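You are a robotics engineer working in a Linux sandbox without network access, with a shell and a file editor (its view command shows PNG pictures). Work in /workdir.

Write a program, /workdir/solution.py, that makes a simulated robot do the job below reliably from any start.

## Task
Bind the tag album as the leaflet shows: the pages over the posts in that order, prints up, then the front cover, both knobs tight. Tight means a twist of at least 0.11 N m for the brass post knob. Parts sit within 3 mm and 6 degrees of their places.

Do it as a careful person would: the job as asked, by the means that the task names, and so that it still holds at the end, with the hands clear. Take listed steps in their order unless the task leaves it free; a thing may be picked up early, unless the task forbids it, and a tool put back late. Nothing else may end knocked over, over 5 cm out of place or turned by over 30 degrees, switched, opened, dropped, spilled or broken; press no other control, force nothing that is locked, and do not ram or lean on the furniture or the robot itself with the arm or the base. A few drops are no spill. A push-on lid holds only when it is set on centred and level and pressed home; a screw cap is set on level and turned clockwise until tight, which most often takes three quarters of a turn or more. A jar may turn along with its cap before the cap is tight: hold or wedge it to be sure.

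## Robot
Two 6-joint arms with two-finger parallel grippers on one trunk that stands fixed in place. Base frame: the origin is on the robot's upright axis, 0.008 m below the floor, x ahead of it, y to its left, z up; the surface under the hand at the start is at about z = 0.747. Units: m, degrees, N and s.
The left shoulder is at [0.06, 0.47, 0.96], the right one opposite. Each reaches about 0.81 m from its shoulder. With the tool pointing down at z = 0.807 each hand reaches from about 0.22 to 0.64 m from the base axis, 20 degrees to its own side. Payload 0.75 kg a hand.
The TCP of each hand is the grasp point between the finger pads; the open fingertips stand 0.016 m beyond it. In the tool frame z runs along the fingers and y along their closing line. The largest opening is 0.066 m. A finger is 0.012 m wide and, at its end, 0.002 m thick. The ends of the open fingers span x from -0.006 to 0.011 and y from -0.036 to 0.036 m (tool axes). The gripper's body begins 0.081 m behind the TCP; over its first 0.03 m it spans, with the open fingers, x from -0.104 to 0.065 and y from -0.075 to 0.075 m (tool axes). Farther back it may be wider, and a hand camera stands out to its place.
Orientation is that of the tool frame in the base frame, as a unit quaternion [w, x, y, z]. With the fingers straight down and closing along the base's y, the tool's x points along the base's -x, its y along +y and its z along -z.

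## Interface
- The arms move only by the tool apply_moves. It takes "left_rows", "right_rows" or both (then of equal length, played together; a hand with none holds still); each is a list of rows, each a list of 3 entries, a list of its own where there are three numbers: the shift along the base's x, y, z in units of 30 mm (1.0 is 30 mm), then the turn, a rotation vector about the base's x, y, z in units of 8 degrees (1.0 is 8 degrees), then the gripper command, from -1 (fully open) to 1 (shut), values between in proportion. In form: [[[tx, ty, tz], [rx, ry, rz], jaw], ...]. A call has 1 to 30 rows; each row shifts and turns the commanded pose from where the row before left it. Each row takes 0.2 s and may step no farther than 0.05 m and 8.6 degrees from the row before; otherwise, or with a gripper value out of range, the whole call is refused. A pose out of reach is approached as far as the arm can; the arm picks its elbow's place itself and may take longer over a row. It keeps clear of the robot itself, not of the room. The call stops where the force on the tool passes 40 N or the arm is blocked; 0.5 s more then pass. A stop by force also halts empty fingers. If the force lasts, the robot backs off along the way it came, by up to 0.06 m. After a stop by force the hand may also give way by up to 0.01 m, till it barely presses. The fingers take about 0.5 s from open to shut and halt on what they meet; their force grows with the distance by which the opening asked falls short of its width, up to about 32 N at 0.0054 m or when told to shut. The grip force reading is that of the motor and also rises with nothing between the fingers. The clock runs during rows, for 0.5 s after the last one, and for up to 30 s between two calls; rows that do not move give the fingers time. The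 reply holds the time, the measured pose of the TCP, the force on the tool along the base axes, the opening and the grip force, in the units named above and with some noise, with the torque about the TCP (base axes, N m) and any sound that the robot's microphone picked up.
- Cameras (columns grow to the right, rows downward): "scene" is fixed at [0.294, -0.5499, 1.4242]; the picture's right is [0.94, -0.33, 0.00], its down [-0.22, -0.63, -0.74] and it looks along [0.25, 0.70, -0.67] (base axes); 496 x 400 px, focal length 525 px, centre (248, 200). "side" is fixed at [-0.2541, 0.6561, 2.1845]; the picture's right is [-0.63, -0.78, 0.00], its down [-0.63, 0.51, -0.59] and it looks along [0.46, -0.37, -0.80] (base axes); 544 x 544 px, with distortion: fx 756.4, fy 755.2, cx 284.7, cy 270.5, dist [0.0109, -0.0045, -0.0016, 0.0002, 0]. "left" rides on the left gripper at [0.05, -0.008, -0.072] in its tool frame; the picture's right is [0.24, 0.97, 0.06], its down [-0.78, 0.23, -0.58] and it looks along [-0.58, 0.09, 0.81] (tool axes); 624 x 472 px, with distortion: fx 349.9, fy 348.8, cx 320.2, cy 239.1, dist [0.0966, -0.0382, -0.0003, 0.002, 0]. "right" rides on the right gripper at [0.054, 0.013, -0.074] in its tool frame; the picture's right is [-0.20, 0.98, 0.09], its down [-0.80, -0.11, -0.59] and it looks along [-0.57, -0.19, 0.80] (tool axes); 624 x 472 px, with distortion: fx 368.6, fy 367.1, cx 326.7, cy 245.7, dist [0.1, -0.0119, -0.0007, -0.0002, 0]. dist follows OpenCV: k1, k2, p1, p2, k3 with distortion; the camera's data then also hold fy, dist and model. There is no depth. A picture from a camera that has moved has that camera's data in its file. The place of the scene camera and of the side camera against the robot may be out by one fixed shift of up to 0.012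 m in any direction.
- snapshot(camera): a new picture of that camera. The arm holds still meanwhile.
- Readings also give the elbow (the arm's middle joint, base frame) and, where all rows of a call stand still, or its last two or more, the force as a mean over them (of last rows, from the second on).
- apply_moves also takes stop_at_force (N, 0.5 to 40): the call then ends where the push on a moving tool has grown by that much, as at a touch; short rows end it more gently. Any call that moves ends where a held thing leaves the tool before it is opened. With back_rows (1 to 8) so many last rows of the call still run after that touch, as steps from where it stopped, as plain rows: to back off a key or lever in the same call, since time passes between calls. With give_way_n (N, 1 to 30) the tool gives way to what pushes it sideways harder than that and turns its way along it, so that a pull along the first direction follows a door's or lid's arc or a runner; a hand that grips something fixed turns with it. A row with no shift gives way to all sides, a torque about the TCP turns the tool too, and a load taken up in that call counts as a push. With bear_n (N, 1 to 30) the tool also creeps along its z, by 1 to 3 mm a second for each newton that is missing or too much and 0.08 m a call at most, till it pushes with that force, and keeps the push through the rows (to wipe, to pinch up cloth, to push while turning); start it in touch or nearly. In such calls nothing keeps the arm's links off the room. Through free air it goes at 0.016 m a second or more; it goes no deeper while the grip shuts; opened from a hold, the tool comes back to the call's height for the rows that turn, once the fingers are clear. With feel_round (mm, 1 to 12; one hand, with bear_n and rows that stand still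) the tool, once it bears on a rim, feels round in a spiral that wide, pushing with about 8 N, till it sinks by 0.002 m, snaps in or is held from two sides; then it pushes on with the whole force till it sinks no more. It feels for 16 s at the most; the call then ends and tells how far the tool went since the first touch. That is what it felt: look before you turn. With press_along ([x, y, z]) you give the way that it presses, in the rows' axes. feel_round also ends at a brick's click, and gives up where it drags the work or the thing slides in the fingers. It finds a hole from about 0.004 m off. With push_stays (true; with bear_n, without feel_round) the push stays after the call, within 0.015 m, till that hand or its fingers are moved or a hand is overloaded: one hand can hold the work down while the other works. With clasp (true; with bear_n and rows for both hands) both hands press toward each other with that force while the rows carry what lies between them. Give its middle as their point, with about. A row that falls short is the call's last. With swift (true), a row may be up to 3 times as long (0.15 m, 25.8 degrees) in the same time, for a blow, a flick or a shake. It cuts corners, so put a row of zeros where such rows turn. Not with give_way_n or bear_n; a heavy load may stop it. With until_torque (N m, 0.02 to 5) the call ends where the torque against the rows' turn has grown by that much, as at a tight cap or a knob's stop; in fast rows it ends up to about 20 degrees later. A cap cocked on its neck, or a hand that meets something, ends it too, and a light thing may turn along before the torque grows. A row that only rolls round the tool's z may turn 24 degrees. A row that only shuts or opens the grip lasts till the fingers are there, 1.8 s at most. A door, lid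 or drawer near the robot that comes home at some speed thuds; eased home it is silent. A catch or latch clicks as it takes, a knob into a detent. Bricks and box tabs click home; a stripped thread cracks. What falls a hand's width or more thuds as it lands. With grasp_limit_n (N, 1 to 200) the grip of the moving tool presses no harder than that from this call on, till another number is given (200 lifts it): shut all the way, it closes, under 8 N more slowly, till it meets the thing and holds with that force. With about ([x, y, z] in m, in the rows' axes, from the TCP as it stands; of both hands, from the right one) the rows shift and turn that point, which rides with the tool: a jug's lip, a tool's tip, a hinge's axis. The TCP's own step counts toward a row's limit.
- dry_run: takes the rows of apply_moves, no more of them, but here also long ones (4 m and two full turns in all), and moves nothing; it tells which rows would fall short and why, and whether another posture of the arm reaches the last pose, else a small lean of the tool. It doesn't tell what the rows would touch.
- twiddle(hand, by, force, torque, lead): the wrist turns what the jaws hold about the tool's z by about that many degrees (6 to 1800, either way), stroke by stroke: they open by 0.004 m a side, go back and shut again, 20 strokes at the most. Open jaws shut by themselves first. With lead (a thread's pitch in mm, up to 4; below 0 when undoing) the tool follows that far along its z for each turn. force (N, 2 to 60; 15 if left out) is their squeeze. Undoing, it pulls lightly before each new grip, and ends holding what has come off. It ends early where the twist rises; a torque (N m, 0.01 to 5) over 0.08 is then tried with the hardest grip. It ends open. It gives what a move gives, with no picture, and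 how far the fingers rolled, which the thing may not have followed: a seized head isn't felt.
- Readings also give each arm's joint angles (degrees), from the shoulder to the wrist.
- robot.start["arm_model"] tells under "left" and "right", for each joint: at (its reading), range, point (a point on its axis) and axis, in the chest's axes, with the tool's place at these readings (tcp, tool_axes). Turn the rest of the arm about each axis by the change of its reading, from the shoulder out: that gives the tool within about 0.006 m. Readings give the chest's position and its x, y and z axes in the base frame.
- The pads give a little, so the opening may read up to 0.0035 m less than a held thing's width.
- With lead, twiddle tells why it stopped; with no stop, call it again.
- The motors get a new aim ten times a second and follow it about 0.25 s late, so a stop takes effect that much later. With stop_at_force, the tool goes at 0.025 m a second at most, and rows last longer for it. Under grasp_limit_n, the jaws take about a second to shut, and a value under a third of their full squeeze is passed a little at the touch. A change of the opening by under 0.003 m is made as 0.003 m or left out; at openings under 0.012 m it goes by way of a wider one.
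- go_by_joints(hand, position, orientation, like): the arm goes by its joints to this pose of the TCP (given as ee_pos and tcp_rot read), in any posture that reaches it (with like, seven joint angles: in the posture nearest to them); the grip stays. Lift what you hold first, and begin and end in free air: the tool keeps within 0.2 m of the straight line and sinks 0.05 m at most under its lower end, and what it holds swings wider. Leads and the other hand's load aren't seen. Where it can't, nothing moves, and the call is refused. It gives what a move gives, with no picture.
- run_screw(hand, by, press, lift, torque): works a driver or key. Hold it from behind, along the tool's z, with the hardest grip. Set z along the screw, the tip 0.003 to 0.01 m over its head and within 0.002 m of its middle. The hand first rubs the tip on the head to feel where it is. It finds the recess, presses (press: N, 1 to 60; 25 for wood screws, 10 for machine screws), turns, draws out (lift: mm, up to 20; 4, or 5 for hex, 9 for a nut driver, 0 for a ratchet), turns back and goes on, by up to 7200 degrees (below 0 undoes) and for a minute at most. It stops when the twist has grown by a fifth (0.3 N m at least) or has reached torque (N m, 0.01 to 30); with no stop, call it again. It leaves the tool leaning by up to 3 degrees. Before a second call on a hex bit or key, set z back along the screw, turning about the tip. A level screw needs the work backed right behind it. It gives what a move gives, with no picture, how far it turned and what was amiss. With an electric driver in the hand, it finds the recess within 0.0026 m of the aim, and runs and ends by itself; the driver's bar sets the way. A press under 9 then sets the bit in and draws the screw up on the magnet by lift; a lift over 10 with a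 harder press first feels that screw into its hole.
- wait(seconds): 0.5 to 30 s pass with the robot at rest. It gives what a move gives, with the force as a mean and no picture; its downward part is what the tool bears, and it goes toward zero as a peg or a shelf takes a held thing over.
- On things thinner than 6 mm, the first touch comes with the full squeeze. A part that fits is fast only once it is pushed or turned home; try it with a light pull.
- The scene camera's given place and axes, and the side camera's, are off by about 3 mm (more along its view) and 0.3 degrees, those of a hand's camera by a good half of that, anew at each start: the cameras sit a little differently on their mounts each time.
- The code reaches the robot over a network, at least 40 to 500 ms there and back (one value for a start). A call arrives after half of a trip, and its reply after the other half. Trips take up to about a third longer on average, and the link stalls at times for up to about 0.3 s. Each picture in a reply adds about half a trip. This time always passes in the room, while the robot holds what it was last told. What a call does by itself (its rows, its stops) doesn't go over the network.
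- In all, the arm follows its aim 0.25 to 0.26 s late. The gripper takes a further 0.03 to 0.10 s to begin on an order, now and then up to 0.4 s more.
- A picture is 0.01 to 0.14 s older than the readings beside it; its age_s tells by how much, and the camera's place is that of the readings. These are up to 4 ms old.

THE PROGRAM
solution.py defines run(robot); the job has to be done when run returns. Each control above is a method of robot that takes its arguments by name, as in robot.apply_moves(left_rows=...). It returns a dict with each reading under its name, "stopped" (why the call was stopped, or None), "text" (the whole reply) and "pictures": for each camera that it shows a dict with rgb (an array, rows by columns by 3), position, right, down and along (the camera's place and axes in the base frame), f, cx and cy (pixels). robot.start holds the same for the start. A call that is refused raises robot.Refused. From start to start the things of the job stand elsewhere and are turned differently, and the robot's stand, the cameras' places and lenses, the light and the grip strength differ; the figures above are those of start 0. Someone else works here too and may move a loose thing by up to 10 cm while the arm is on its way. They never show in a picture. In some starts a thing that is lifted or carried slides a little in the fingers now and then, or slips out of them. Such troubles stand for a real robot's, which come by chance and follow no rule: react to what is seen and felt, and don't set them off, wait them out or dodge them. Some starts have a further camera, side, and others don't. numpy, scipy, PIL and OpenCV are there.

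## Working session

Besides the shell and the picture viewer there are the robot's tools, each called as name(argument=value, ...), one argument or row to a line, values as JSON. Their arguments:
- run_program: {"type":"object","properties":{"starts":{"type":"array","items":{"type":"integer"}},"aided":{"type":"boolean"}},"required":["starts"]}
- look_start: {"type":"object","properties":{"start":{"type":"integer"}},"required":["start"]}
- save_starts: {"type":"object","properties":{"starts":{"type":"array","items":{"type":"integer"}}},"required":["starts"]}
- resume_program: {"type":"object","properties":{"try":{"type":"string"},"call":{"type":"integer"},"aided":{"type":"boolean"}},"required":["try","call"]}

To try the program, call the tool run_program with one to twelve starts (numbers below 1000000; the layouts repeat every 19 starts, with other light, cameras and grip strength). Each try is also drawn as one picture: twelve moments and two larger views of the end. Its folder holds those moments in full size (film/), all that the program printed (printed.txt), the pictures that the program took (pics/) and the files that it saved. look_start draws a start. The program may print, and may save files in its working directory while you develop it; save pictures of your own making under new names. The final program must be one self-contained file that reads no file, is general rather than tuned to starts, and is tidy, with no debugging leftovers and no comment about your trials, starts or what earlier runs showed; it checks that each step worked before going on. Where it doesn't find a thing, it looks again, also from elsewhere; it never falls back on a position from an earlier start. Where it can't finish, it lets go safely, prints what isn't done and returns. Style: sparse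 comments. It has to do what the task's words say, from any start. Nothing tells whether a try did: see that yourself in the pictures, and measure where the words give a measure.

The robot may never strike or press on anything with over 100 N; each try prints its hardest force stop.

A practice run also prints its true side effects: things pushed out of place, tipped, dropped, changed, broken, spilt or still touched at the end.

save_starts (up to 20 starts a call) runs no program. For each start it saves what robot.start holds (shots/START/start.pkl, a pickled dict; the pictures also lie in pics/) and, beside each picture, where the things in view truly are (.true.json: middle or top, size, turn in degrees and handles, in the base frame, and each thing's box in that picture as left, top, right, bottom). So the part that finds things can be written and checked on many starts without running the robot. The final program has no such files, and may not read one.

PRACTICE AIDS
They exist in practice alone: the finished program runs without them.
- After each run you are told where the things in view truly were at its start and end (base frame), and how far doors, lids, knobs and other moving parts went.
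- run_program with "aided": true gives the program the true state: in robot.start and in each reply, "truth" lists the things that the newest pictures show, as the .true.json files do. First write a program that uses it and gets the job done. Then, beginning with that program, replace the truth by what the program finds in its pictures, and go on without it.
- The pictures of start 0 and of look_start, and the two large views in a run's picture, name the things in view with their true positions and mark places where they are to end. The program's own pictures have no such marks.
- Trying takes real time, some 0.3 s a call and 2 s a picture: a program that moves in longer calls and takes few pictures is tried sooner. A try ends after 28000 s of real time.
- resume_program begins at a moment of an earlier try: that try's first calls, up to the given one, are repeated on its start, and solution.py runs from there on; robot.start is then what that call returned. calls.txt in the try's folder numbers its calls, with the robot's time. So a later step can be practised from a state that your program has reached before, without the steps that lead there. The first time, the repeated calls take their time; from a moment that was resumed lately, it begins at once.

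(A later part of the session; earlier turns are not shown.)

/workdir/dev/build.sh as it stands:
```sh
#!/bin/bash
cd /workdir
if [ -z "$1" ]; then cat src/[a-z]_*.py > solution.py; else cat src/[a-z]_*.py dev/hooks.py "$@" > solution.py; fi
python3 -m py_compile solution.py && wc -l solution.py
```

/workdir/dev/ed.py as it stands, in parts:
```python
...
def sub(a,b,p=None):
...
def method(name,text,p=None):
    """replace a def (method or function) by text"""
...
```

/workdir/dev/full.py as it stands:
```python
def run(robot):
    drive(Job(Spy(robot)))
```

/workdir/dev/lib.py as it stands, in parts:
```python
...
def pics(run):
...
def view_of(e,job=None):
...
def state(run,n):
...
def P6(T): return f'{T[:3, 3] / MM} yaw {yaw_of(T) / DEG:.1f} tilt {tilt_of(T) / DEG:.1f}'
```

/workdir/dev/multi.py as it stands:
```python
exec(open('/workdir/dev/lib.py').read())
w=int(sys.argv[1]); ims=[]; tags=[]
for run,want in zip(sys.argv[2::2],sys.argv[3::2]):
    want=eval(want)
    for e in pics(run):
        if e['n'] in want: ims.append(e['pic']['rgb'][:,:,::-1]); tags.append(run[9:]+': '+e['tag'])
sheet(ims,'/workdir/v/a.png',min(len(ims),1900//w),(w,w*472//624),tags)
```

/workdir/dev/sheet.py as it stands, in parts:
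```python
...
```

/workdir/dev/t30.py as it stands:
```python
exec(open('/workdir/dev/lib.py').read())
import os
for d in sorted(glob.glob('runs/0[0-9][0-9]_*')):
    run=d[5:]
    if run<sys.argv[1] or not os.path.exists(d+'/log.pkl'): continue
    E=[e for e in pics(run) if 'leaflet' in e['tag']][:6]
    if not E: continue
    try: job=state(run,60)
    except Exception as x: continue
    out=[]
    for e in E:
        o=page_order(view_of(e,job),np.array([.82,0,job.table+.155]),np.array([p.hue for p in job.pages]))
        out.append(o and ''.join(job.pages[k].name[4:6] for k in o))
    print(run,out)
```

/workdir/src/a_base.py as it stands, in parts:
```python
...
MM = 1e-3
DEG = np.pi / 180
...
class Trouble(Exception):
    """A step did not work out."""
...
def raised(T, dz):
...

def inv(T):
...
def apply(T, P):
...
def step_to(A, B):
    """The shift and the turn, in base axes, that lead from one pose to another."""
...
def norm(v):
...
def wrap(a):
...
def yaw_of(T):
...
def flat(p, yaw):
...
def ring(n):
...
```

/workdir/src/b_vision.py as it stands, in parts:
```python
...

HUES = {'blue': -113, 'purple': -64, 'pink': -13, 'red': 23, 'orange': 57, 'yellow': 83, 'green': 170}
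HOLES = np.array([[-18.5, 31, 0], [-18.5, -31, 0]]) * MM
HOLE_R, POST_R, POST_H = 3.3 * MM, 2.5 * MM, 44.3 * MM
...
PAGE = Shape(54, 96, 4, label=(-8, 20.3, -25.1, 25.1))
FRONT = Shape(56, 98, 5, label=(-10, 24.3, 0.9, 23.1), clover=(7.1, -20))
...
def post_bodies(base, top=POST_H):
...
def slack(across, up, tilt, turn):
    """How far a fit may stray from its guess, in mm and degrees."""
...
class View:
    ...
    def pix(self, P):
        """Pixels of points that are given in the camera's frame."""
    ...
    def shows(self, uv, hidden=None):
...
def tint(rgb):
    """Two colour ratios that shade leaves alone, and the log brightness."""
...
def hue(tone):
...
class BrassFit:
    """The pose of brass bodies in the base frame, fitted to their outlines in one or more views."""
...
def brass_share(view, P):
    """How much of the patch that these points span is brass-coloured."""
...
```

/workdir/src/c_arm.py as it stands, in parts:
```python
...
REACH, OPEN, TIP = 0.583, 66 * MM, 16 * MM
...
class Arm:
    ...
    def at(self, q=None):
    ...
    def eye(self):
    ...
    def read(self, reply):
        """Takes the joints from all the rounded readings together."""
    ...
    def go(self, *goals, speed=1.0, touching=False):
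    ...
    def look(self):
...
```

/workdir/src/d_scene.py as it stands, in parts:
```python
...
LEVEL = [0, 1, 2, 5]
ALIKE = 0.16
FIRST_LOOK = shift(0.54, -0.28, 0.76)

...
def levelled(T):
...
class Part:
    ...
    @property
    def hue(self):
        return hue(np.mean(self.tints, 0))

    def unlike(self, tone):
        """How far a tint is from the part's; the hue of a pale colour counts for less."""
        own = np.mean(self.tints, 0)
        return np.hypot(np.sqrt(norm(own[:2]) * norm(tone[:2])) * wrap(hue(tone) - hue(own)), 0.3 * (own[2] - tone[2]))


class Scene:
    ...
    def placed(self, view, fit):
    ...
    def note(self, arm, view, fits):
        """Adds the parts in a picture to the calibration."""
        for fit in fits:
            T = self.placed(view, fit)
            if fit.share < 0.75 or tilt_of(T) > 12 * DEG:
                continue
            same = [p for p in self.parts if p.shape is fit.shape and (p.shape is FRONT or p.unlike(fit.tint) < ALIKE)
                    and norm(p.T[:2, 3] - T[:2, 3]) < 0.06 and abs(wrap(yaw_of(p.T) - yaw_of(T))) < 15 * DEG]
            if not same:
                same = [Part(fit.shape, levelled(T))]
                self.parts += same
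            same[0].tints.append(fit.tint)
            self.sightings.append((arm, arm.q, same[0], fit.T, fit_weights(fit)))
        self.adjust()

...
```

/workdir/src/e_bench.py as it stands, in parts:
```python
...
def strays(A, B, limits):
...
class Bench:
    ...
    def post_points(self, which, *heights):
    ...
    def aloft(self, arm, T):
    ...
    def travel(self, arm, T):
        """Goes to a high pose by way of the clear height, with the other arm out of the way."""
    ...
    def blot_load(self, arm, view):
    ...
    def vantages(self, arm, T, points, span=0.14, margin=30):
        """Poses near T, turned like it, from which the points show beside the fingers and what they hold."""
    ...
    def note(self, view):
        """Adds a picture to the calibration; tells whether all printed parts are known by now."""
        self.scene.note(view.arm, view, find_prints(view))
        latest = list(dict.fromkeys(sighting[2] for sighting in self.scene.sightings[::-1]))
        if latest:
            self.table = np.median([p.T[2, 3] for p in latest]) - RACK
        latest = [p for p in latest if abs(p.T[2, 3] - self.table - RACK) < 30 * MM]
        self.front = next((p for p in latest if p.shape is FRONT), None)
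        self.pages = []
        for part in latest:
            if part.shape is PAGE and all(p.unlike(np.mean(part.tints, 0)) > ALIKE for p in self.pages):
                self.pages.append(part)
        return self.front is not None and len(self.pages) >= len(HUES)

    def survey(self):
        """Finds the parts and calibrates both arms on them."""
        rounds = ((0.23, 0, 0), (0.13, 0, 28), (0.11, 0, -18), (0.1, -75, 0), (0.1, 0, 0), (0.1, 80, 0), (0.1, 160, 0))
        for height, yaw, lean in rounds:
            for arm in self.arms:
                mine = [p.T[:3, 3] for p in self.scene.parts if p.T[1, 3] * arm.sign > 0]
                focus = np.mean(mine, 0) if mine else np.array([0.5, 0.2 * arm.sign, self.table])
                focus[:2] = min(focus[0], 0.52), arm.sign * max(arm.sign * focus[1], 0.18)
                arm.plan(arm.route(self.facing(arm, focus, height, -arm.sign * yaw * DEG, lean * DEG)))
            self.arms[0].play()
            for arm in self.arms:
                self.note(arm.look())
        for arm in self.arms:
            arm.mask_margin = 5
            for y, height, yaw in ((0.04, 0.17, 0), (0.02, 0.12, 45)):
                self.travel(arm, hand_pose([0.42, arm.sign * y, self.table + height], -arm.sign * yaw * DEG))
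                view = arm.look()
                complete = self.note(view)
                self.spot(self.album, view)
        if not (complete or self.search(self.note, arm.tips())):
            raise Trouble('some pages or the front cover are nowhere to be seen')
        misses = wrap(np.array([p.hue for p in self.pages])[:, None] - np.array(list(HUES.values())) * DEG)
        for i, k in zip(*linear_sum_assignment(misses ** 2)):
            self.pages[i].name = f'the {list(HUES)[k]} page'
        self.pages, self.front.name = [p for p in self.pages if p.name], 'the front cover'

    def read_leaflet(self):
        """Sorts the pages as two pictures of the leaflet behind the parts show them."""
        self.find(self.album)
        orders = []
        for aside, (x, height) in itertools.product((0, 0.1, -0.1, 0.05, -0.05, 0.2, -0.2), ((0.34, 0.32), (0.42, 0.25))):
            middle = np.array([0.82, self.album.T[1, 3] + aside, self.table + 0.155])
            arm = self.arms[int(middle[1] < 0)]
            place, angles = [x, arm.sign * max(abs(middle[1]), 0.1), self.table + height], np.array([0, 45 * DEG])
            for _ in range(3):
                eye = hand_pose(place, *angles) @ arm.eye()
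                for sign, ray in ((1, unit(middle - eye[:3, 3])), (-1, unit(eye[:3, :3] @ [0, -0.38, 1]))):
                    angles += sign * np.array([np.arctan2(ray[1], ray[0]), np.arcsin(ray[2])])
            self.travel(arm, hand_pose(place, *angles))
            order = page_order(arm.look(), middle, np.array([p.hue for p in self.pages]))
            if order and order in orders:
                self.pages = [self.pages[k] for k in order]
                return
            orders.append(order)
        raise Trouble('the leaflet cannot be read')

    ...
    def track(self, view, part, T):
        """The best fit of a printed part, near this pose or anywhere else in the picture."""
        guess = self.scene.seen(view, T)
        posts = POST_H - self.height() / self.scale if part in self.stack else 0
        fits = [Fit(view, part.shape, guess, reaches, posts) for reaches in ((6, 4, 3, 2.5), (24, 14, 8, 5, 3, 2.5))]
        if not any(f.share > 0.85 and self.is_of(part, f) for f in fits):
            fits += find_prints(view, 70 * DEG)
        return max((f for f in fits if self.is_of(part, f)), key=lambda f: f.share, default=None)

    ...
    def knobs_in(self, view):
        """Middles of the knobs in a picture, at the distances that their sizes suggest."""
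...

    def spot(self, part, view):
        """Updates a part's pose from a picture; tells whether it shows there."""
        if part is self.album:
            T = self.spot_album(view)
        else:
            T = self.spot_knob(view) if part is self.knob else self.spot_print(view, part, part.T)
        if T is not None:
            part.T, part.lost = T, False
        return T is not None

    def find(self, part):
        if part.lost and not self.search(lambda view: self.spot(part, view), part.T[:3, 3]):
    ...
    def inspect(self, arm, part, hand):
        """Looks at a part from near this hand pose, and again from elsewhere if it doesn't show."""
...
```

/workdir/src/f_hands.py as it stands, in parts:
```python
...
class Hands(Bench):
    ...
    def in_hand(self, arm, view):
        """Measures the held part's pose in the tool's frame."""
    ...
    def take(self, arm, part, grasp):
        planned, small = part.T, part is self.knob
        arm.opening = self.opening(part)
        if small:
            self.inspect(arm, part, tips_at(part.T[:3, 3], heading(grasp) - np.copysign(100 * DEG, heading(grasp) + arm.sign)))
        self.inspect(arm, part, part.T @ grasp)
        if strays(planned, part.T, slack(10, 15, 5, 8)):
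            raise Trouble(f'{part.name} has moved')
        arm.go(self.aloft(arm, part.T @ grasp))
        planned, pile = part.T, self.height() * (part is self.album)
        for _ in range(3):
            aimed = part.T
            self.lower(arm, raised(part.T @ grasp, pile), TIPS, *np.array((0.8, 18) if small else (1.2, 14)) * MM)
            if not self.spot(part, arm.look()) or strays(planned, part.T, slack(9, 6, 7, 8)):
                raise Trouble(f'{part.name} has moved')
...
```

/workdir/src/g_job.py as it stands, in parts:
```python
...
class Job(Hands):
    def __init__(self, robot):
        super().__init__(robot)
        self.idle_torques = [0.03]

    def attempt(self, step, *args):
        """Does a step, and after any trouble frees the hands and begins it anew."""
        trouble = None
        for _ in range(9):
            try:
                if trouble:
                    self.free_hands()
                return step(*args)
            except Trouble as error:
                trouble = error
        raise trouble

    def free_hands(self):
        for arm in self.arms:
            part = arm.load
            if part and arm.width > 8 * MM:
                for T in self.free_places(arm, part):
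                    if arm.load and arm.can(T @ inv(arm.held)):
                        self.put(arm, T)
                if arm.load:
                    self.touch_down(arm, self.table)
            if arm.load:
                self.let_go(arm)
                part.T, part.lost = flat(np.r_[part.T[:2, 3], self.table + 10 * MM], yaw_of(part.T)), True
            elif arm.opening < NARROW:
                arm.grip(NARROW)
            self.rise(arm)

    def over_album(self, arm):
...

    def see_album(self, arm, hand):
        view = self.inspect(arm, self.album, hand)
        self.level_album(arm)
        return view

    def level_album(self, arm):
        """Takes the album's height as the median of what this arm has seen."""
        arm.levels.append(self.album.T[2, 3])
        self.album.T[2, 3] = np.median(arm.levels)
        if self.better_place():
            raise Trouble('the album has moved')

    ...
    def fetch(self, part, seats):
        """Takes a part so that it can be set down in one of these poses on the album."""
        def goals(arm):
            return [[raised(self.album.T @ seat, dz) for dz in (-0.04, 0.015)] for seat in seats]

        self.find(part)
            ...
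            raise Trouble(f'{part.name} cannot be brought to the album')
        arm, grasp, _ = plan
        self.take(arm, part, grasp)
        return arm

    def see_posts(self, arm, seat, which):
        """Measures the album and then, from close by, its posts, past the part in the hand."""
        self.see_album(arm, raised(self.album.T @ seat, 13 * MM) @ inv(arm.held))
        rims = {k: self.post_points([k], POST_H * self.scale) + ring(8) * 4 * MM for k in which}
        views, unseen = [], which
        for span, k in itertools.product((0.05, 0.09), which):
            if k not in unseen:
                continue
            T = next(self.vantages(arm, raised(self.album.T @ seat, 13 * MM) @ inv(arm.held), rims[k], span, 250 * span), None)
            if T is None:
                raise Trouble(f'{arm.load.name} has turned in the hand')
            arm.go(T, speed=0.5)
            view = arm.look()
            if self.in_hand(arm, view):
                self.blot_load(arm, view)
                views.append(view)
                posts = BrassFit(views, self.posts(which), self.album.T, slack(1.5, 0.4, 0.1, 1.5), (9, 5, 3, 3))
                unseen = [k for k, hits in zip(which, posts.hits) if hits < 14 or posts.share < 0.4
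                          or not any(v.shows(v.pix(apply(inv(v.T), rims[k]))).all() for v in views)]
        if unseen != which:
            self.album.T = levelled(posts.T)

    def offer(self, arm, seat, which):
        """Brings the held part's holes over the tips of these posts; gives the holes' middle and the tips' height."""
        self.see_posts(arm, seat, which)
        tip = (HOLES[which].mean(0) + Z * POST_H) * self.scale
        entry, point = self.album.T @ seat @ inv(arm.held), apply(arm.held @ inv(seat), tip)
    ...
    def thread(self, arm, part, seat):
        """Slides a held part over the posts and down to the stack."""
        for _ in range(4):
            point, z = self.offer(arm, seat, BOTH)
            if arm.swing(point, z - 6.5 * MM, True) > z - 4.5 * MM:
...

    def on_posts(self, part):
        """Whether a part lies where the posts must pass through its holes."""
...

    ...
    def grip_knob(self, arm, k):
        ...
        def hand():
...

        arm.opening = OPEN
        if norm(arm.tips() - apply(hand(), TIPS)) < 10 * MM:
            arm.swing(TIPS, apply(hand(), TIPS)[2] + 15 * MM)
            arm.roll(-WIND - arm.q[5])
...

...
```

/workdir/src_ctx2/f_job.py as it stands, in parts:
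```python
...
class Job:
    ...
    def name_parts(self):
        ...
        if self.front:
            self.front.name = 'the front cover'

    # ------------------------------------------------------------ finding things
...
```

```bash
cd /workdir && cat > /tmp/e.py <<'E'
exec(open('/workdir/dev/ed.py').read())
method('see_album','''
    def see_album(self, arm):
        arm.opening = OPEN
        view = self.inspect(arm, self.album, self.over_album(arm))
        self.level_album(arm)
        return view
''')
sub('''        arm.opening = OPEN
        knobs = list(self.knobs_in(self.see_album(arm, self.over_album(arm))))
''','''        knobs = list(self.knobs_in(self.see_album(arm)))
''')
sub("self.album.T[2, 3] = np.median(arm.levels)","self.album.T[2, 3], self.binder = np.median(arm.levels), arm")
sub("self.idle_torques = [0.03]","self.binder, self.idle_torques = None, [0.03]")
sub('''        arm, grasp, _ = plan
''','''        arm, grasp, _ = plan
        if arm is not self.binder:
            self.see_album(arm)
''')
sub('''    def free_hands(self):
''','''    def free_hands(self):
        self.binder = None
''')
method('see_posts','''
    def see_posts(self, arm, seat, which):
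        """Measures the posts from close by, past the part in the hand."""
        rims = {k: self.post_points([k], POST_H * self.scale) + ring(8) * 4 * MM for k in which}
        views, unseen = [], which
        for span, k in itertools.product((0.05, 0.09), which):
            if k not in unseen:
                continue
            over = raised(self.album.T @ seat, 13 * MM) @ inv(arm.held)
            T = next(self.vantages(arm, over, rims[k], span, 250 * span), None)
            if T is None:
                raise Trouble(f'{arm.load.name} has turned in the hand')
            if norm(arm.at()[:2, 3] - over[:2, 3]) > 0.1:
                self.travel(arm, self.aloft(arm, T))
            arm.go(T, speed=0.5)
            view = arm.look()
            if self.in_hand(arm, view):
                self.blot_load(arm, view)
                views.append(view)
                posts = BrassFit(views, self.posts(which), self.album.T, slack(3, 0.4, 0.1, 1.5), (14, 8, 5, 3, 3))
                unseen = [k for k, hits in zip(which, posts.hits) if hits < 12 or posts.share < 0.4
                          or not any(v.shows(v.pix(apply(inv(v.T), rims[k]))).all() for v in views)]
        if unseen == which:
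            raise Trouble('the posts are not where they were')
        self.album.T = levelled(posts.T)
''')
sub('''            view = arm.look()
            self.blot_load(arm, view)
            if self.spot(part''','''            view = arm.look()
            if self.spot(part''')
sub("        for _ in range(4):\n            point, z","        for _ in range(3):\n            point, z")
method('on_posts','','/workdir/src/g_job.py')
sub('''    def spot(self, part, view):''','''    def spot_posts(self, view, T):
        """Takes the album to be under a flat part if the posts show in that part's holes."""
        length = POST_H - (T[2, 3] - self.album.T[2, 3]) / self.scale
        bodies = [body * self.scale for body in post_bodies(0, length)]
        posts = BrassFit([view], bodies, levelled(T), slack(1, 2, 0.1, 1.5), (7, 4, 3))
        if length > 4 * MM and posts.hits.min() > 13 and all(brass_share(view, apply(posts.T, P)) > 0.08 for P in bodies):
            self.album.T, self.album.lost = flat(np.r_[T[:2, 3], self.album.T[2, 3]], yaw_of(T)), False

    def on_posts(self, part):
        """Whether a part lies where the posts must pass through its holes."""
        gap = step_to(self.album.T, levelled(part.T))
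        return norm(gap[:2]) < 6 * MM and abs(gap[5]) < 6 * DEG and 1.5 * MM < gap[2] < (POST_H + MM) * self.scale

    def spot(self, part, view):''')
sub('''        if T is not None:
            part.T, part.lost = T, False
''','''        if T is not None:
            part.T, part.lost = T, False
            if part.shape in (PAGE, FRONT):
                self.spot_posts(view, T)
''')
sub("if strays(planned, part.T, slack(10, 15, 5, 8)):","if strays(planned, part.T, slack(10, 15, 5, 8)) or self.on_posts(part):")
method('is_of','''
    def is_of(self, part, T, view, fit):
        """Whether a fit shows this part, which is expected at T, rather than another."""
        if not fit.good or fit.shape is not part.shape:
            return False
        if part.shape is FRONT or fit.tint is None:
            return True
        places = {p: self.album.T if p in self.stack else p.T for p in self.pages if p not in self.stack[:-2]} | {part: T}
        here = self.scene.placed(view, fit)[:2, 3]
        return part is min(places, key=lambda p: p.unlike(fit.tint) + 0.2 * (norm(places[p][:2, 3] - here) > 0.03))
''')
sub("self.is_of(part, f) for f in fits):","self.is_of(part, T, view, f) for f in fits):")
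sub("if self.is_of(part, f))","if self.is_of(part, T, view, f))")
sub('''            if part.shape is PAGE and all(p.unlike(np.mean(part.tints, 0)) > ALIKE for p in self.pages):
                self.pages.append(part)
        return self.front is not None and len(self.pages) >= len(HUES)
''','''            if part.shape is PAGE and all(norm(p.T[:3, 3] - part.T[:3, 3]) > 0.04 for p in self.pages):
                self.pages.append(part)
        while len(self.pages) > len(HUES):
            self.pages.remove(min(itertools.combinations(self.pages, 2), key=lambda two: two[0].unlike(two[1].tint))[1])
        misses = np.abs(wrap(np.array([hue(p.tint) for p in self.pages])[:, None] - np.array(list(HUES.values())) * DEG))
        pairs = linear_sum_assignment(misses ** 2)
        for i, k in zip(*pairs):
            self.pages[i].name = f'the {list(HUES)[k]} page'
        return self.front is not None and np.sum(misses[pairs] < 35 * DEG) == len(HUES)
''')
sub('''        misses = wrap(np.array([p.hue for p in self.pages])[:, None] - np.array(list(HUES.values())) * DEG)
        for i, k in zip(*linear_sum_assignment(misses ** 2)):
            self.pages[i].name = f'the {list(HUES)[k]} page'
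        self.pages, self.front.name = [p for p in self.pages if p.name], 'the front cover'
''','''        self.front.name = 'the front cover'
''')
sub("np.array([p.hue for p in self.pages]))","np.array([hue(p.tint) for p in self.pages]))")
sub('''    def hue(self):
        return hue(np.mean(self.tints, 0))''','''    def tint(self):
        return np.median(self.tints, 0)''')
sub("own = np.mean(self.tints, 0)","own = self.tint")
sub("HUES = {'blue': -113, 'purple': -64, 'pink': -13, 'red': 23, 'orange': 57, 'yellow': 83, 'green': 170}","HUES = {'blue': -116, 'purple': -72, 'pink': -15, 'red': 21, 'orange': 54, 'yellow': 83, 'green': 173}")
sub("ALIKE = 0.16\n","")
sub("p.unlike(fit.tint) < ALIKE)","p.unlike(fit.tint) < 0.17)")
E
python3 /tmp/e.py; sed -i 's/p\.hue/hue(p.tint)/g' dev/t30.py; cat > dev/t34.py <<'E'
# replays the survey of logged runs
exec(open('/workdir/dev/lib.py').read())
for run in sys.argv[1:]:
    job=state(run,2); out=[]
    for e in pics(run):
        if 'survey' not in e['tag']: continue
        v=view_of(e,job); arm=v.arm; arm.q=e['q']; v.T=arm.at()@arm.eye(); out.append(int(job.note(v)))
    print(run,''.join(map(str,out)),[(p.name[4:7],len(p.tints)) for p in job.pages],[(p.shape is PAGE,len(p.tints),P6(p.T),p.tint) for p in job.scene.parts if p not in job.pages and p is not job.front])
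E
python3 dev/t34.py 027_start3 026_start7 027_start9 027_start11 026_start8 026_start6 024_start2
```

```text
027_start3 011111111111111111 [('ora', 6), ('pur', 4), ('yel', 6), ('red', 5), ('pin', 5), ('gre', 6), ('blu', 4)] [(True, 1, '[469.1   23.49 836.16] yaw 22.8 tilt 0.0', array([-0.19, -0.44, -0.57], dtype=float32))]
026_start7 000000000001111111 [('ora', 6), ('blu', 4), ('gre', 5), ('pur', 6), ('yel', 4), ('red', 4), ('pin', 2)] []
027_start9 011111111111111111 [('ora', 8), ('red', 8), ('yel', 6), ('gre', 7), ('blu', 2), ('pur', 5), ('pin', 2)] []
027_start11 011111111111111111 [('yel', 5), ('red', 8), ('ora', 6), ('pur', 6), ('gre', 7), ('pin', 3), ('blu', 2)] [(False, 1, '[ 467.38 -274.37  748.35] yaw 53.6 tilt 0.0', array([-0.19, -0.04, -0.77], dtype=float32))]
026_start8 000000000001111111 [('pin', 5), ('red', 7), ('pur', 3), ('yel', 5), ('blu', 7), ('ora', 1), ('gre', 4)] [(True, 4, '[466.61 281.53 757.15] yaw -81.7 tilt 0.0', array([ 0.42,  0.59, -0.65], dtype=float32))]
026_start6 011111111111111111 [('blu', 7), ('gre', 6), ('pur', 5), ('ora', 6), ('yel', 4), ('pin', 2), ('red', 3)] []
024_start2 011111111111111111 [('pur', 5), ('red', 6), ('ora', 8), ('pin', 5), ('blu', 6), ('yel', 5), ('gre', 5)] []
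```

```bash
cd /workdir && cat > /tmp/e.py <<'E'
exec(open('/workdir/dev/ed.py').read())
sub("latest = list(dict.fromkeys(sighting[2] for sighting in self.scene.sightings[::-1]))","latest = sorted(self.scene.parts, key=lambda p: -len(p.tints))")
p='/workdir/src/e_bench.py'; s=open(p).read(); open(p,'w').write(s.replace('latest','parts'))
sub("for _ in range(9):\n            try","for _ in range(12):\n            try")
E
python3 /tmp/e.py; dev/build.sh dev/full.py; python3 dev/kn.py 027_start3 | tail -12
```

```text
1796 solution.py
605 roll 300 album 0 knobs {0: 299} T -3 5 5 -1 2 1 1 4 3 | z 6.0 5.5 5.4
626 roll 300 album 0 knobs {0: 302} T 4 -1 6 4 3 1 3 2 1 | z 5.9 5.1 4.8
646 roll 300 album 0 knobs {0: 300} T -1 -1 0 3 1 2 1 -3 -3 | z 7.9 7.4 7.1
666 roll 104 album 4 knobs {0: 80} T 2 12 14 17 19 19 15 4 | z 7.9 7.5 6.1
719 roll 300 album 0 knobs {1: 300, 0: 0} T 3 -1 0 -1 4 -2 -4 3 -1 | z 5.8 5.4 5.1
738 roll 300 album 0 knobs {1: 298, 0: -1} T -4 -1 3 3 5 2 4 1 3 | z 7.1 6.6 6.1
757 roll 300 album 0 knobs {1: 300, 0: 1} T 0 2 2 4 3 -1 0 1 1 | z 6.2 5.8 5.3
778 roll 300 album 0 knobs {1: 298, 0: 0} T -2 0 6 4 3 5 4 8 -1 | z 7.2 6.4 5.8
798 roll 300 album 0 knobs {1: 300, 0: 0} T 0 1 3 2 5 0 4 -2 6 | z 6.9 6.0 5.3
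818 roll 300 album 0 knobs {1: 299, 0: -1} T 0 2 -1 1 -2 4 1 2 1 | z 5.8 5.3 5.0
835 roll 118 album 0 knobs {1: 98, 0: 1} T 0 4 23 12 12 4 | z 5.3 3.4 2.1
850 roll 23 album 4 knobs {1: 6, 0: 0} T 6 20 23 19 | z 6.2 5.8 5.6
```

run_program(
  starts=[7,9,11,12],
  aided=true,
)

```text
start 7: the program ran to its end; ended at 567 s after 410 calls; force stops 0; side effects: none; picture: runs/028_start7/film.png
truly, at the start (base frame, m): album back cover middle [0.483, 0.078, 0.758], turned 24.0 degrees; blue album page middle [0.595, 0.252, 0.75], turned -83.0 degrees; yellow album page middle [0.464, 0.24, 0.75], turned -91.0 degrees; red album page middle [0.584, 0.352, 0.75], turned 101.0 degrees; green album page middle [0.444, -0.152, 0.75], turned -69.0 degrees; pink album page middle [0.448, 0.348, 0.75], turned -58.0 degrees; purple album page middle [0.594, -0.169, 0.75], turned 71.0 degrees; orange album page middle [0.465, -0.045, 0.75], turned 68.0 degrees; album front cover middle [0.609, -0.062, 0.75], turned -94.0 degrees; brass post knob middle [0.552, -0.262, 0.747], turned -125.0 degrees; brass post knob middle [0.433, -0.245, 0.747], turned 88.0 degrees; page board middle [0.517, 0.299, 0.74], turned -85.0 degrees; cover board middle [0.521, -0.143, 0.74], turned -97.0 degrees
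truly, at the end (base frame, m): album back cover middle [0.318, 0.001, 0.758], turned 90.0 degrees; blue album page middle [0.314, 0.0, 0.74], turned 90.0 degrees; yellow album page middle [0.225, 0.075, 0.735], turned 83.0 degrees; red album page middle [0.584, 0.352, 0.75], turned 101.0 degrees; green album page middle [0.444, -0.152, 0.75], turned -69.0 degrees; pink album page middle [0.448, 0.348, 0.75], turned -58.0 degrees; purple album page middle [0.594, -0.169, 0.75], turned 71.0 degrees; orange album page middle [0.465, -0.045, 0.75], turned 68.0 degrees; album front cover middle [0.609, -0.062, 0.75], turned -94.0 degrees; brass post knob middle [0.552, -0.262, 0.747], turned -125.0 degrees; brass post knob middle [0.433, -0.245, 0.747], turned 88.0 degrees; page board middle [0.517, 0.299, 0.74], turned -85.0 degrees; yellow t-shirt middle [0.343, -0.619, 0.76], its own corners (two of the hem, then the upper outer ends) [[0.406, -0.637, 0.734], [0.377, -0.55, 0.734], [0.346, -0.523, 0.733], [0.388, -0.701, 0.733]], the middle of its top edge [0.243, -0.599, 0.734], 20% lying open; cover board middle [0.521, -0.143, 0.74], turned -97.0 degrees; leaflet middle [0.806, 0.194, 0.865], turned -89.0 degrees
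marks [2, 33, 38, 83] clock 566.6
33 cal [[-0.9, -0.0, -0.0, 2.9, 1.3, 1.1], [0.7, 0.3, -0.3, -2.6, 1.8, -2.5]] misfit [1.4  2.98] 34 s 1.032
38 blyeregrpipuor
130 TROUBLE the posts are not where they were ['thread', 'offer', 'see_posts']
160 TROUBLE the posts are not where they were ['thread', 'offer', 'see_posts']
192 TROUBLE the posts are not where they were ['thread', 'offer', 'see_posts']
221 TROUBLE the posts are not where they were ['thread', 'offer', 'see_posts']
252 TROUBLE the posts are not where they were ['thread', 'offer', 'see_posts']
282 TROUBLE the posts are not where they were ['thread', 'offer', 'see_posts']
311 TROUBLE the posts are not where they were ['thread', 'offer', 'see_posts']
340 TROUBLE the posts are not where they were ['thread', 'offer', 'see_posts']
357 TROUBLE the yellow page has moved ['bind', 'fetch', 'take']
366 TROUBLE the yellow page is not where it was ['fetch', 'take', 'inspect']
410 TROUBLE the yellow page is nowhere to be seen ['attempt', 'bind', 'find']
410 GAVE UP the yellow page is nowhere to be seen

start 9: the program ran to its end; ended at 1634 s after 1146 calls; force stops 0; side effects: none; picture: runs/028_start9/film.png
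truly, at the start (base frame, m): album back cover middle [0.509, 0.129, 0.77], turned -103.0 degrees; blue album page middle [0.44, 0.246, 0.764], turned -110.0 degrees; yellow album page middle [0.595, -0.088, 0.764], turned -77.0 degrees; red album page middle [0.588, 0.229, 0.764], turned 94.0 degrees; green album page middle [0.602, -0.19, 0.764], turned 115.0 degrees; pink album page middle [0.451, 0.336, 0.764], turned 84.0 degrees; purple album page middle [0.594, 0.335, 0.764], turned -96.0 degrees; orange album page middle [0.461, -0.091, 0.764], turned 91.0 degrees; album front cover middle [0.464, -0.2, 0.764], turned -106.0 degrees; brass post knob middle [0.607, -0.26, 0.761], turned -91.0 degrees; brass post knob middle [0.466, -0.275, 0.761], turned 106.0 degrees; cover board middle [0.533, -0.179, 0.754], turned -87.0 degrees; page board middle [0.514, 0.287, 0.754], turned -95.0 degrees
truly, at the end (base frame, m): album back cover middle [0.205, -0.145, 0.77], turned 175.0 degrees; blue album page middle [0.205, -0.149, 0.753], turned 174.0 degrees; yellow album page middle [0.205, -0.149, 0.757], turned 174.0 degrees; red album page middle [0.204, -0.15, 0.762], turned 175.0 degrees; green album page middle [0.205, -0.149, 0.766], turned 175.0 degrees; pink album page middle [0.205, -0.15, 0.77], turned 175.0 degrees; purple album page middle [0.204, -0.149, 0.775], turned 176.0 degrees; orange album page middle [0.205, -0.15, 0.779], turned 176.0 degrees; album front cover middle [0.205, -0.146, 0.784], turned 176.0 degrees; brass post knob middle [0.226, -0.116, 0.793], turned 70.0 degrees; brass post knob middle [0.22, -0.177, 0.793], turned 32.0 degrees; page board middle [0.514, 0.287, 0.754], turned -95.0 degrees; cover board middle [0.533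, -0.179, 0.754], turned -87.0 degrees
marks [2, 33, 38, 79, 121, 148, 208, 238, 260, 288, 312, 637] clock 1633.5
33 cal [[0.5, 0.2, -0.3, -1.8, 0.5, 0.4], [1.9, 0.2, -0.2, -4.2, -1.3, -2.0]] misfit [ 1.25 16.27] 43 s 0.991
38 blyeregrpipuor
941 TROUBLE a knob is nowhere to be seen ['cap', 'fetch', 'find']
960 twist 0.065 idle 0.037 r
987 twist 0.066 idle 0.038 r
1004 TROUBLE the album has moved ['fasten', 'grip_knob', 'level_album']
1004 TROUBLE a part is out of reach ['carry', 'drag', 'stroke']
1022 TROUBLE the back cover is not where it was ['carry', 'take', 'inspect']
1067 TROUBLE the back cover is nowhere to be seen ['fasten', 'bring_album', 'find']
1111 TROUBLE the back cover is nowhere to be seen ['fasten', 'bring_album', 'find']
1122 TROUBLE the back cover is not where it was ['carry', 'take', 'inspect']
1134 TROUBLE the back cover is not where it was ['carry', 'take', 'inspect']
1146 TROUBLE the back cover is not where it was ['carry', 'take', 'inspect']
1146 GAVE UP the back cover is not where it was

start 11: the program ran to its end; ended at 1396 s after 892 calls; force stops 0; side effects: the hand isn't clear of tj back; picture: runs/028_start11/film.png
truly, at the start (base frame, m): album back cover middle [0.535, 0.045, 0.77], turned -94.0 degrees; blue album page middle [0.46, 0.279, 0.764], turned 83.0 degrees; yellow album page middle [0.604, 0.304, 0.764], turned 99.0 degrees; red album page middle [0.501, -0.119, 0.765], turned 68.0 degrees; green album page middle [0.493, -0.209, 0.765], turned -126.0 degrees; pink album page middle [0.484, 0.18, 0.764], turned 101.0 degrees; purple album page middle [0.615, -0.231, 0.765], turned -112.0 degrees; orange album page middle [0.634, -0.126, 0.765], turned -84.0 degrees; album front cover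 middle [0.62, 0.211, 0.764], turned -88.0 degrees; brass post knob middle [0.573, -0.292, 0.761], turned 162.0 degrees; brass post knob middle [0.491, -0.3, 0.761], turned -121.0 degrees; yellow t-shirt middle [0.409, -0.678, 0.774], its own corners (two of the hem, then the upper outer ends) [[0.473, -0.692, 0.748], [0.439, -0.606, 0.748], [0.407, -0.581, 0.747], [0.458, -0.757, 0.747]], the middle of its top edge [0.308, -0.663, 0.748], 20% lying open; page board middle [0.54, 0.241, 0.754], turned -80.0 degrees
truly, at the end (base frame, m): album back cover middle [0.271, -0.148, 0.77], turned -106.0 degrees; blue album page middle [0.274, -0.149, 0.753], turned -105.0 degrees; yellow album page middle [0.274, -0.149, 0.757], turned -105.0 degrees; red album page middle [0.275, -0.149, 0.762], turned -105.0 degrees; green album page middle [0.275, -0.149, 0.766], turned -105.0 degrees; pink album page middle [0.275, -0.149, 0.77], turned -105.0 degrees; purple album page middle [0.274, -0.149, 0.775], turned -105.0 degrees; orange album page middle [0.275, -0.149, 0.779], turned -105.0 degrees; album front cover middle [0.271, -0.147, 0.784], turned -106.0 degrees; brass post knob middle [0.305, -0.138, 0.793], turned 7.0 degrees; brass post knob middle [0.289, -0.22, 0.753], turned -124.0 degrees; page board middle [0.54, 0.241, 0.754], turned -80.0 degrees; cover board middle [0.555, -0.205, 0.754], turned -97.0 degrees
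marks [2, 33, 38, 98, 185, 213, 238, 269, 296, 340, 370, 610] clock 1395.5
33 cal [[0.3, 0.4, -0.1, -1.7, 1.9, 1.0], [-0.3, 0.1, 0.1, 1.5, 1.4, 1.7]] misfit [1.09 2.12] 43 s 0.972
38 blyeregrpipuor
657 TROUBLE a knob cannot be brought to the album ['fasten', 'cap', 'fetch']
682 TROUBLE a knob cannot be brought to the album ['fasten', 'cap', 'fetch']
705 TROUBLE a knob cannot be brought to the album ['fasten', 'cap', 'fetch']
729 TROUBLE a knob cannot be brought to the album ['fasten', 'cap', 'fetch']
753 TROUBLE a knob cannot be brought to the album ['fasten', 'cap', 'fetch']
777 TROUBLE a knob cannot be brought to the album ['fasten', 'cap', 'fetch']
801 TROUBLE a knob cannot be brought to the album ['fasten', 'cap', 'fetch']
824 TROUBLE a knob cannot be brought to the album ['fasten', 'cap', 'fetch']
847 TROUBLE a knob cannot be brought to the album ['fasten', 'cap', 'fetch']
869 TROUBLE a knob cannot be brought to the album ['fasten', 'cap', 'fetch']
892 TROUBLE a knob cannot be brought to the album ['fasten', 'cap', 'fetch']
892 GAVE UP a knob cannot be brought to the album

start 12: the program ran to its end; ended at 1630 s after 1015 calls; force stops 0; side effects: tj front is still touched; picture: runs/028_start12/film.png
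truly, at the start (base frame, m): album back cover middle [0.547, -0.044, 0.758], turned -130.0 degrees; blue album page middle [0.481, -0.345, 0.754], turned -94.0 degrees; yellow album page middle [0.492, 0.194, 0.752], turned 68.0 degrees; red album page middle [0.641, 0.179, 0.752], turned 69.0 degrees; green album page middle [0.48, 0.099, 0.752], turned -91.0 degrees; pink album page middle [0.63, 0.083, 0.752], turned 79.0 degrees; purple album page middle [0.628, -0.238, 0.754], turned 67.0 degrees; orange album page middle [0.628, -0.345, 0.754], turned 78.0 degrees; album front cover middle [0.484, -0.247, 0.754], turned -74.0 degrees; brass post knob middle [0.613, -0.438, 0.75], turned -23.0 degrees; brass post knob middle [0.526, -0.401, 0.75], turned 128.0 degrees; cover board middle [0.552, -0.329, 0.743], turned -89.0 degrees
truly, at the end (base frame, m): album back cover middle [0.202, -0.109, 0.758], turned 175.0 degrees; blue album page middle [0.202, -0.112, 0.742], turned 174.0 degrees; yellow album page middle [0.202, -0.113, 0.746], turned 174.0 degrees; red album page middle [0.202, -0.113, 0.75], turned 175.0 degrees; green album page middle [0.201, -0.113, 0.754], turned 175.0 degrees; pink album page middle [0.201, -0.112, 0.758], turned 175.0 degrees; purple album page middle [0.201, -0.112, 0.762], turned 175.0 degrees; orange album page middle [0.202, -0.112, 0.766], turned 175.0 degrees; album front cover middle [0.202, -0.109, 0.771], turned 175.0 degrees; brass post knob middle [0.612, -0.438, 0.75], turned -23.0 degrees; brass post knob middle [0.216, -0.139, 0.78], turned -43.0 degrees; cover board middle [0.551, -0.329, 0.743], turned -89.0 degrees; leaflet middle [0.818, -0.104, 0.868], turned -92.0 degrees; page board middle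 [0.557, 0.138, 0.743], turned -96.0 degrees
marks [2, 32, 36, 101, 126, 166, 191, 231, 272, 302, 327] clock 1629.6
32 cal [[-0.4, -0.0, -0.0, 0.7, -1.4, 3.0], [0.9, 0.3, -0.3, -1.7, -2.8, -2.2]] misfit [1.43 4.47] 42 s 0.927
36 blyeregrpipuor
891 !! stopped in row 1 (right hand): the held thing left the tool; the commanded pose is now the []
891 TROUBLE the right arm was stopped: stopped in row 1 (right hand): the held thi ['turn_knob', 'roll', 'play']
895 TROUBLE the album has moved ['fasten', 'see_album', 'level_album']
895 TROUBLE a part is out of reach ['carry', 'drag', 'stroke']
944 TROUBLE the back cover is nowhere to be seen ['fasten', 'bring_album', 'find']
993 TROUBLE the back cover is nowhere to be seen ['fasten', 'bring_album', 'find']
1001 TROUBLE the back cover is not where it was ['carry', 'take', 'inspect']
1009 TROUBLE a part is out of reach ['carry', 'drag', 'stroke']
1011 TROUBLE a part is out of reach ['carry', 'drag', 'stroke']
1013 TROUBLE a part is out of reach ['carry', 'drag', 'stroke']
1015 TROUBLE a part is out of reach ['carry', 'drag', 'stroke']
1015 GAVE UP a part is out of reach
```

```bash
cd /workdir && python3 dev/multi.py 316 028_start7 "[*range(112,131),*range(340,372)]"; awk '($1>=88 && $1<=131) || ($1>=340 && $1<=368)' runs/028_start7/trace.txt | cut -c1-170 | grep -v "aim calls 0"
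```

```text
   88 spot left the yellow page [455.8  238.17 752.6 ] yaw -90.9 tilt 0.0 [([0.464, 0.24, 0.75], -91.0, 0), ([0.343, -0.619, 0.76], None, None)]
   89 swing miss -0.8 z 745.7 True
   94 in_hand True 0.0548 [0.56 0.07 8.64] up [-0.44  0.54] [300.7   19.02 800.99] yaw 90.3 tilt 0.9 [([0.301, 0.021, 0.799], 90.0, 1), ([0.343, -0.619, 0.76], None, None
   96 in_hand True 0.0548 [0.55 0.07 8.67] up [-0.37  0.49] [350.07  23.63 801.45] yaw 89.7 tilt 0.1 [([0.351, 0.026, 0.799], 90.0, 0), ([0.343, -0.619, 0.76], None, None
   98 in_hand True 0.0548 [0.56 0.07 8.61] up [-0.4   0.54] [294.42  22.33 801.62] yaw 90.0 tilt 0.2 [([0.295, 0.024, 0.799], 90.0, 0), ([0.343, -0.619, 0.76], None, None
   100 in_hand True 0.0548 [0.54 0.08 8.72] up [-0.33  0.4 ] [352.41  24.38 800.15] yaw 89.7 tilt 0.2 [([0.353, 0.026, 0.798], 90.0, 0), ([0.343, -0.619, 0.76], None, Non
100 TROUBLE the posts are not where they were ['thread', 'offer', 'see_posts']
   103 in_hand True 0.0548 [0.54 0.09 8.71] up [-0.38  0.4 ] [281.66 148.63 813.59] yaw 90.2 tilt 0.4 [([0.282, 0.151, 0.811], 90.0, 0), ([0.343, -0.619, 0.76], None, Non
   105 swing miss -2.7 z 747.3 True
   106 swing miss -1.4 z 736.7 True
   107 swing miss 5.4 z 731.7 True
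   112 spot left the back cover [313.95  -2.34 737.87] yaw 89.9 tilt 0.0 [([0.318, 0.001, 0.758], 90.0, 0)]
   114 spot left the yellow page [280.32 148.12 737.22] yaw 89.6 tilt 0.0 [([0.281, 0.15, 0.735], 90.0, 0), ([0.343, -0.619, 0.76], None, None)]
   117 aim calls 1 [ 0.4  -0.48  0.43]
   118 spot left the yellow page [280.22 148.26 736.97] yaw 89.7 tilt 0.0 [([0.281, 0.15, 0.735], 90.0, 0), ([0.343, -0.619, 0.76], None, None)]
   119 swing miss 0.9 z 731.8 True
   124 in_hand True 0.0548 [ 0.13  0.08 10.55] up [0.27 0.68] [300.65  17.86 801.2 ] yaw 90.1 tilt 1.3 [([0.301, 0.02, 0.799], 90.0, 1), ([0.343, -0.619, 0.76], None, Non
   126 in_hand True 0.0548 [ 0.13  0.08 10.58] up [0.31 0.7 ] [349.93  23.24 801.6 ] yaw 89.8 tilt 0.0 [([0.35, 0.025, 0.799], 90.0, 0), ([0.343, -0.619, 0.76], None, Non
   128 in_hand True 0.0548 [ 0.14  0.07 10.55] up [0.25 0.68] [294.77  21.35 801.17] yaw 89.8 tilt 0.2 [([0.295, 0.023, 0.799], 90.0, 0), ([0.343, -0.619, 0.76], None, No
   130 in_hand True 0.0548 [ 0.13  0.08 10.57] up [0.31 0.73] [353.39  24.84 800.05] yaw 90.0 tilt 0.2 [([0.354, 0.027, 0.797], 90.0, 0), ([0.343, -0.619, 0.76], None, No
130 TROUBLE the posts are not where they were ['thread', 'offer', 'see_posts']
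   340 in_hand True 0.0548 [-0.14  0.08 10.4 ] up [0.46 0.29] [353.02  24.88 800.94] yaw 90.1 tilt 0.2 [([0.354, 0.027, 0.798], 90.0, 0), ([0.343, -0.619, 0.76], None, No
340 TROUBLE the posts are not where they were ['thread', 'offer', 'see_posts']
   343 in_hand True 0.0548 [-0.13  0.08 10.38] up [0.39 0.34] [281.8  149.77 812.02] yaw 89.7 tilt 0.3 [([0.282, 0.152, 0.809], 90.0, 0), ([0.343, -0.619, 0.76], None, No
   345 swing miss -1.2 z 750.5 True
   346 swing miss -2.1 z 737.0 True
   347 swing miss 5.2 z 731.5 True
   352 spot left the back cover [313.84  -2.07 738.08] yaw 89.9 tilt 0.0 [([0.318, 0.001, 0.758], 90.0, 0)]
   354 spot left the yellow page [280.27 149.02 737.43] yaw 90.0 tilt 0.0 [([0.281, 0.151, 0.735], 90.0, 0), ([0.343, -0.619, 0.76], None, None)]
   357 spot left the yellow page False [([0.225, 0.075, 0.735], 83.0, 0), ([0.343, -0.619, 0.76], None, None)]
357 TROUBLE the yellow page has moved ['bind', 'fetch', 'take']
   360 spot left the back cover [314.02  -2.06 737.9 ] yaw 89.9 tilt 0.0 [([0.318, 0.001, 0.758], 90.0, 0)]
   362 spot left the yellow page False [([0.225, 0.075, 0.735], 83.0, 0), ([0.343, -0.619, 0.76], None, None)]
   364 spot left the yellow page False [([0.225, 0.075, 0.735], 83.0, 0), ([0.343, -0.619, 0.76], None, None)]
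   366 spot left the yellow page False [([0.225, 0.075, 0.735], 83.0, 0), ([0.343, -0.619, 0.76], None, None)]
366 TROUBLE the yellow page is not where it was ['fetch', 'take', 'inspect']
   368 spot left the yellow page False [([0.225, 0.075, 0.735], 83.0, 0), ([0.343, -0.619, 0.76], None, None)]
```

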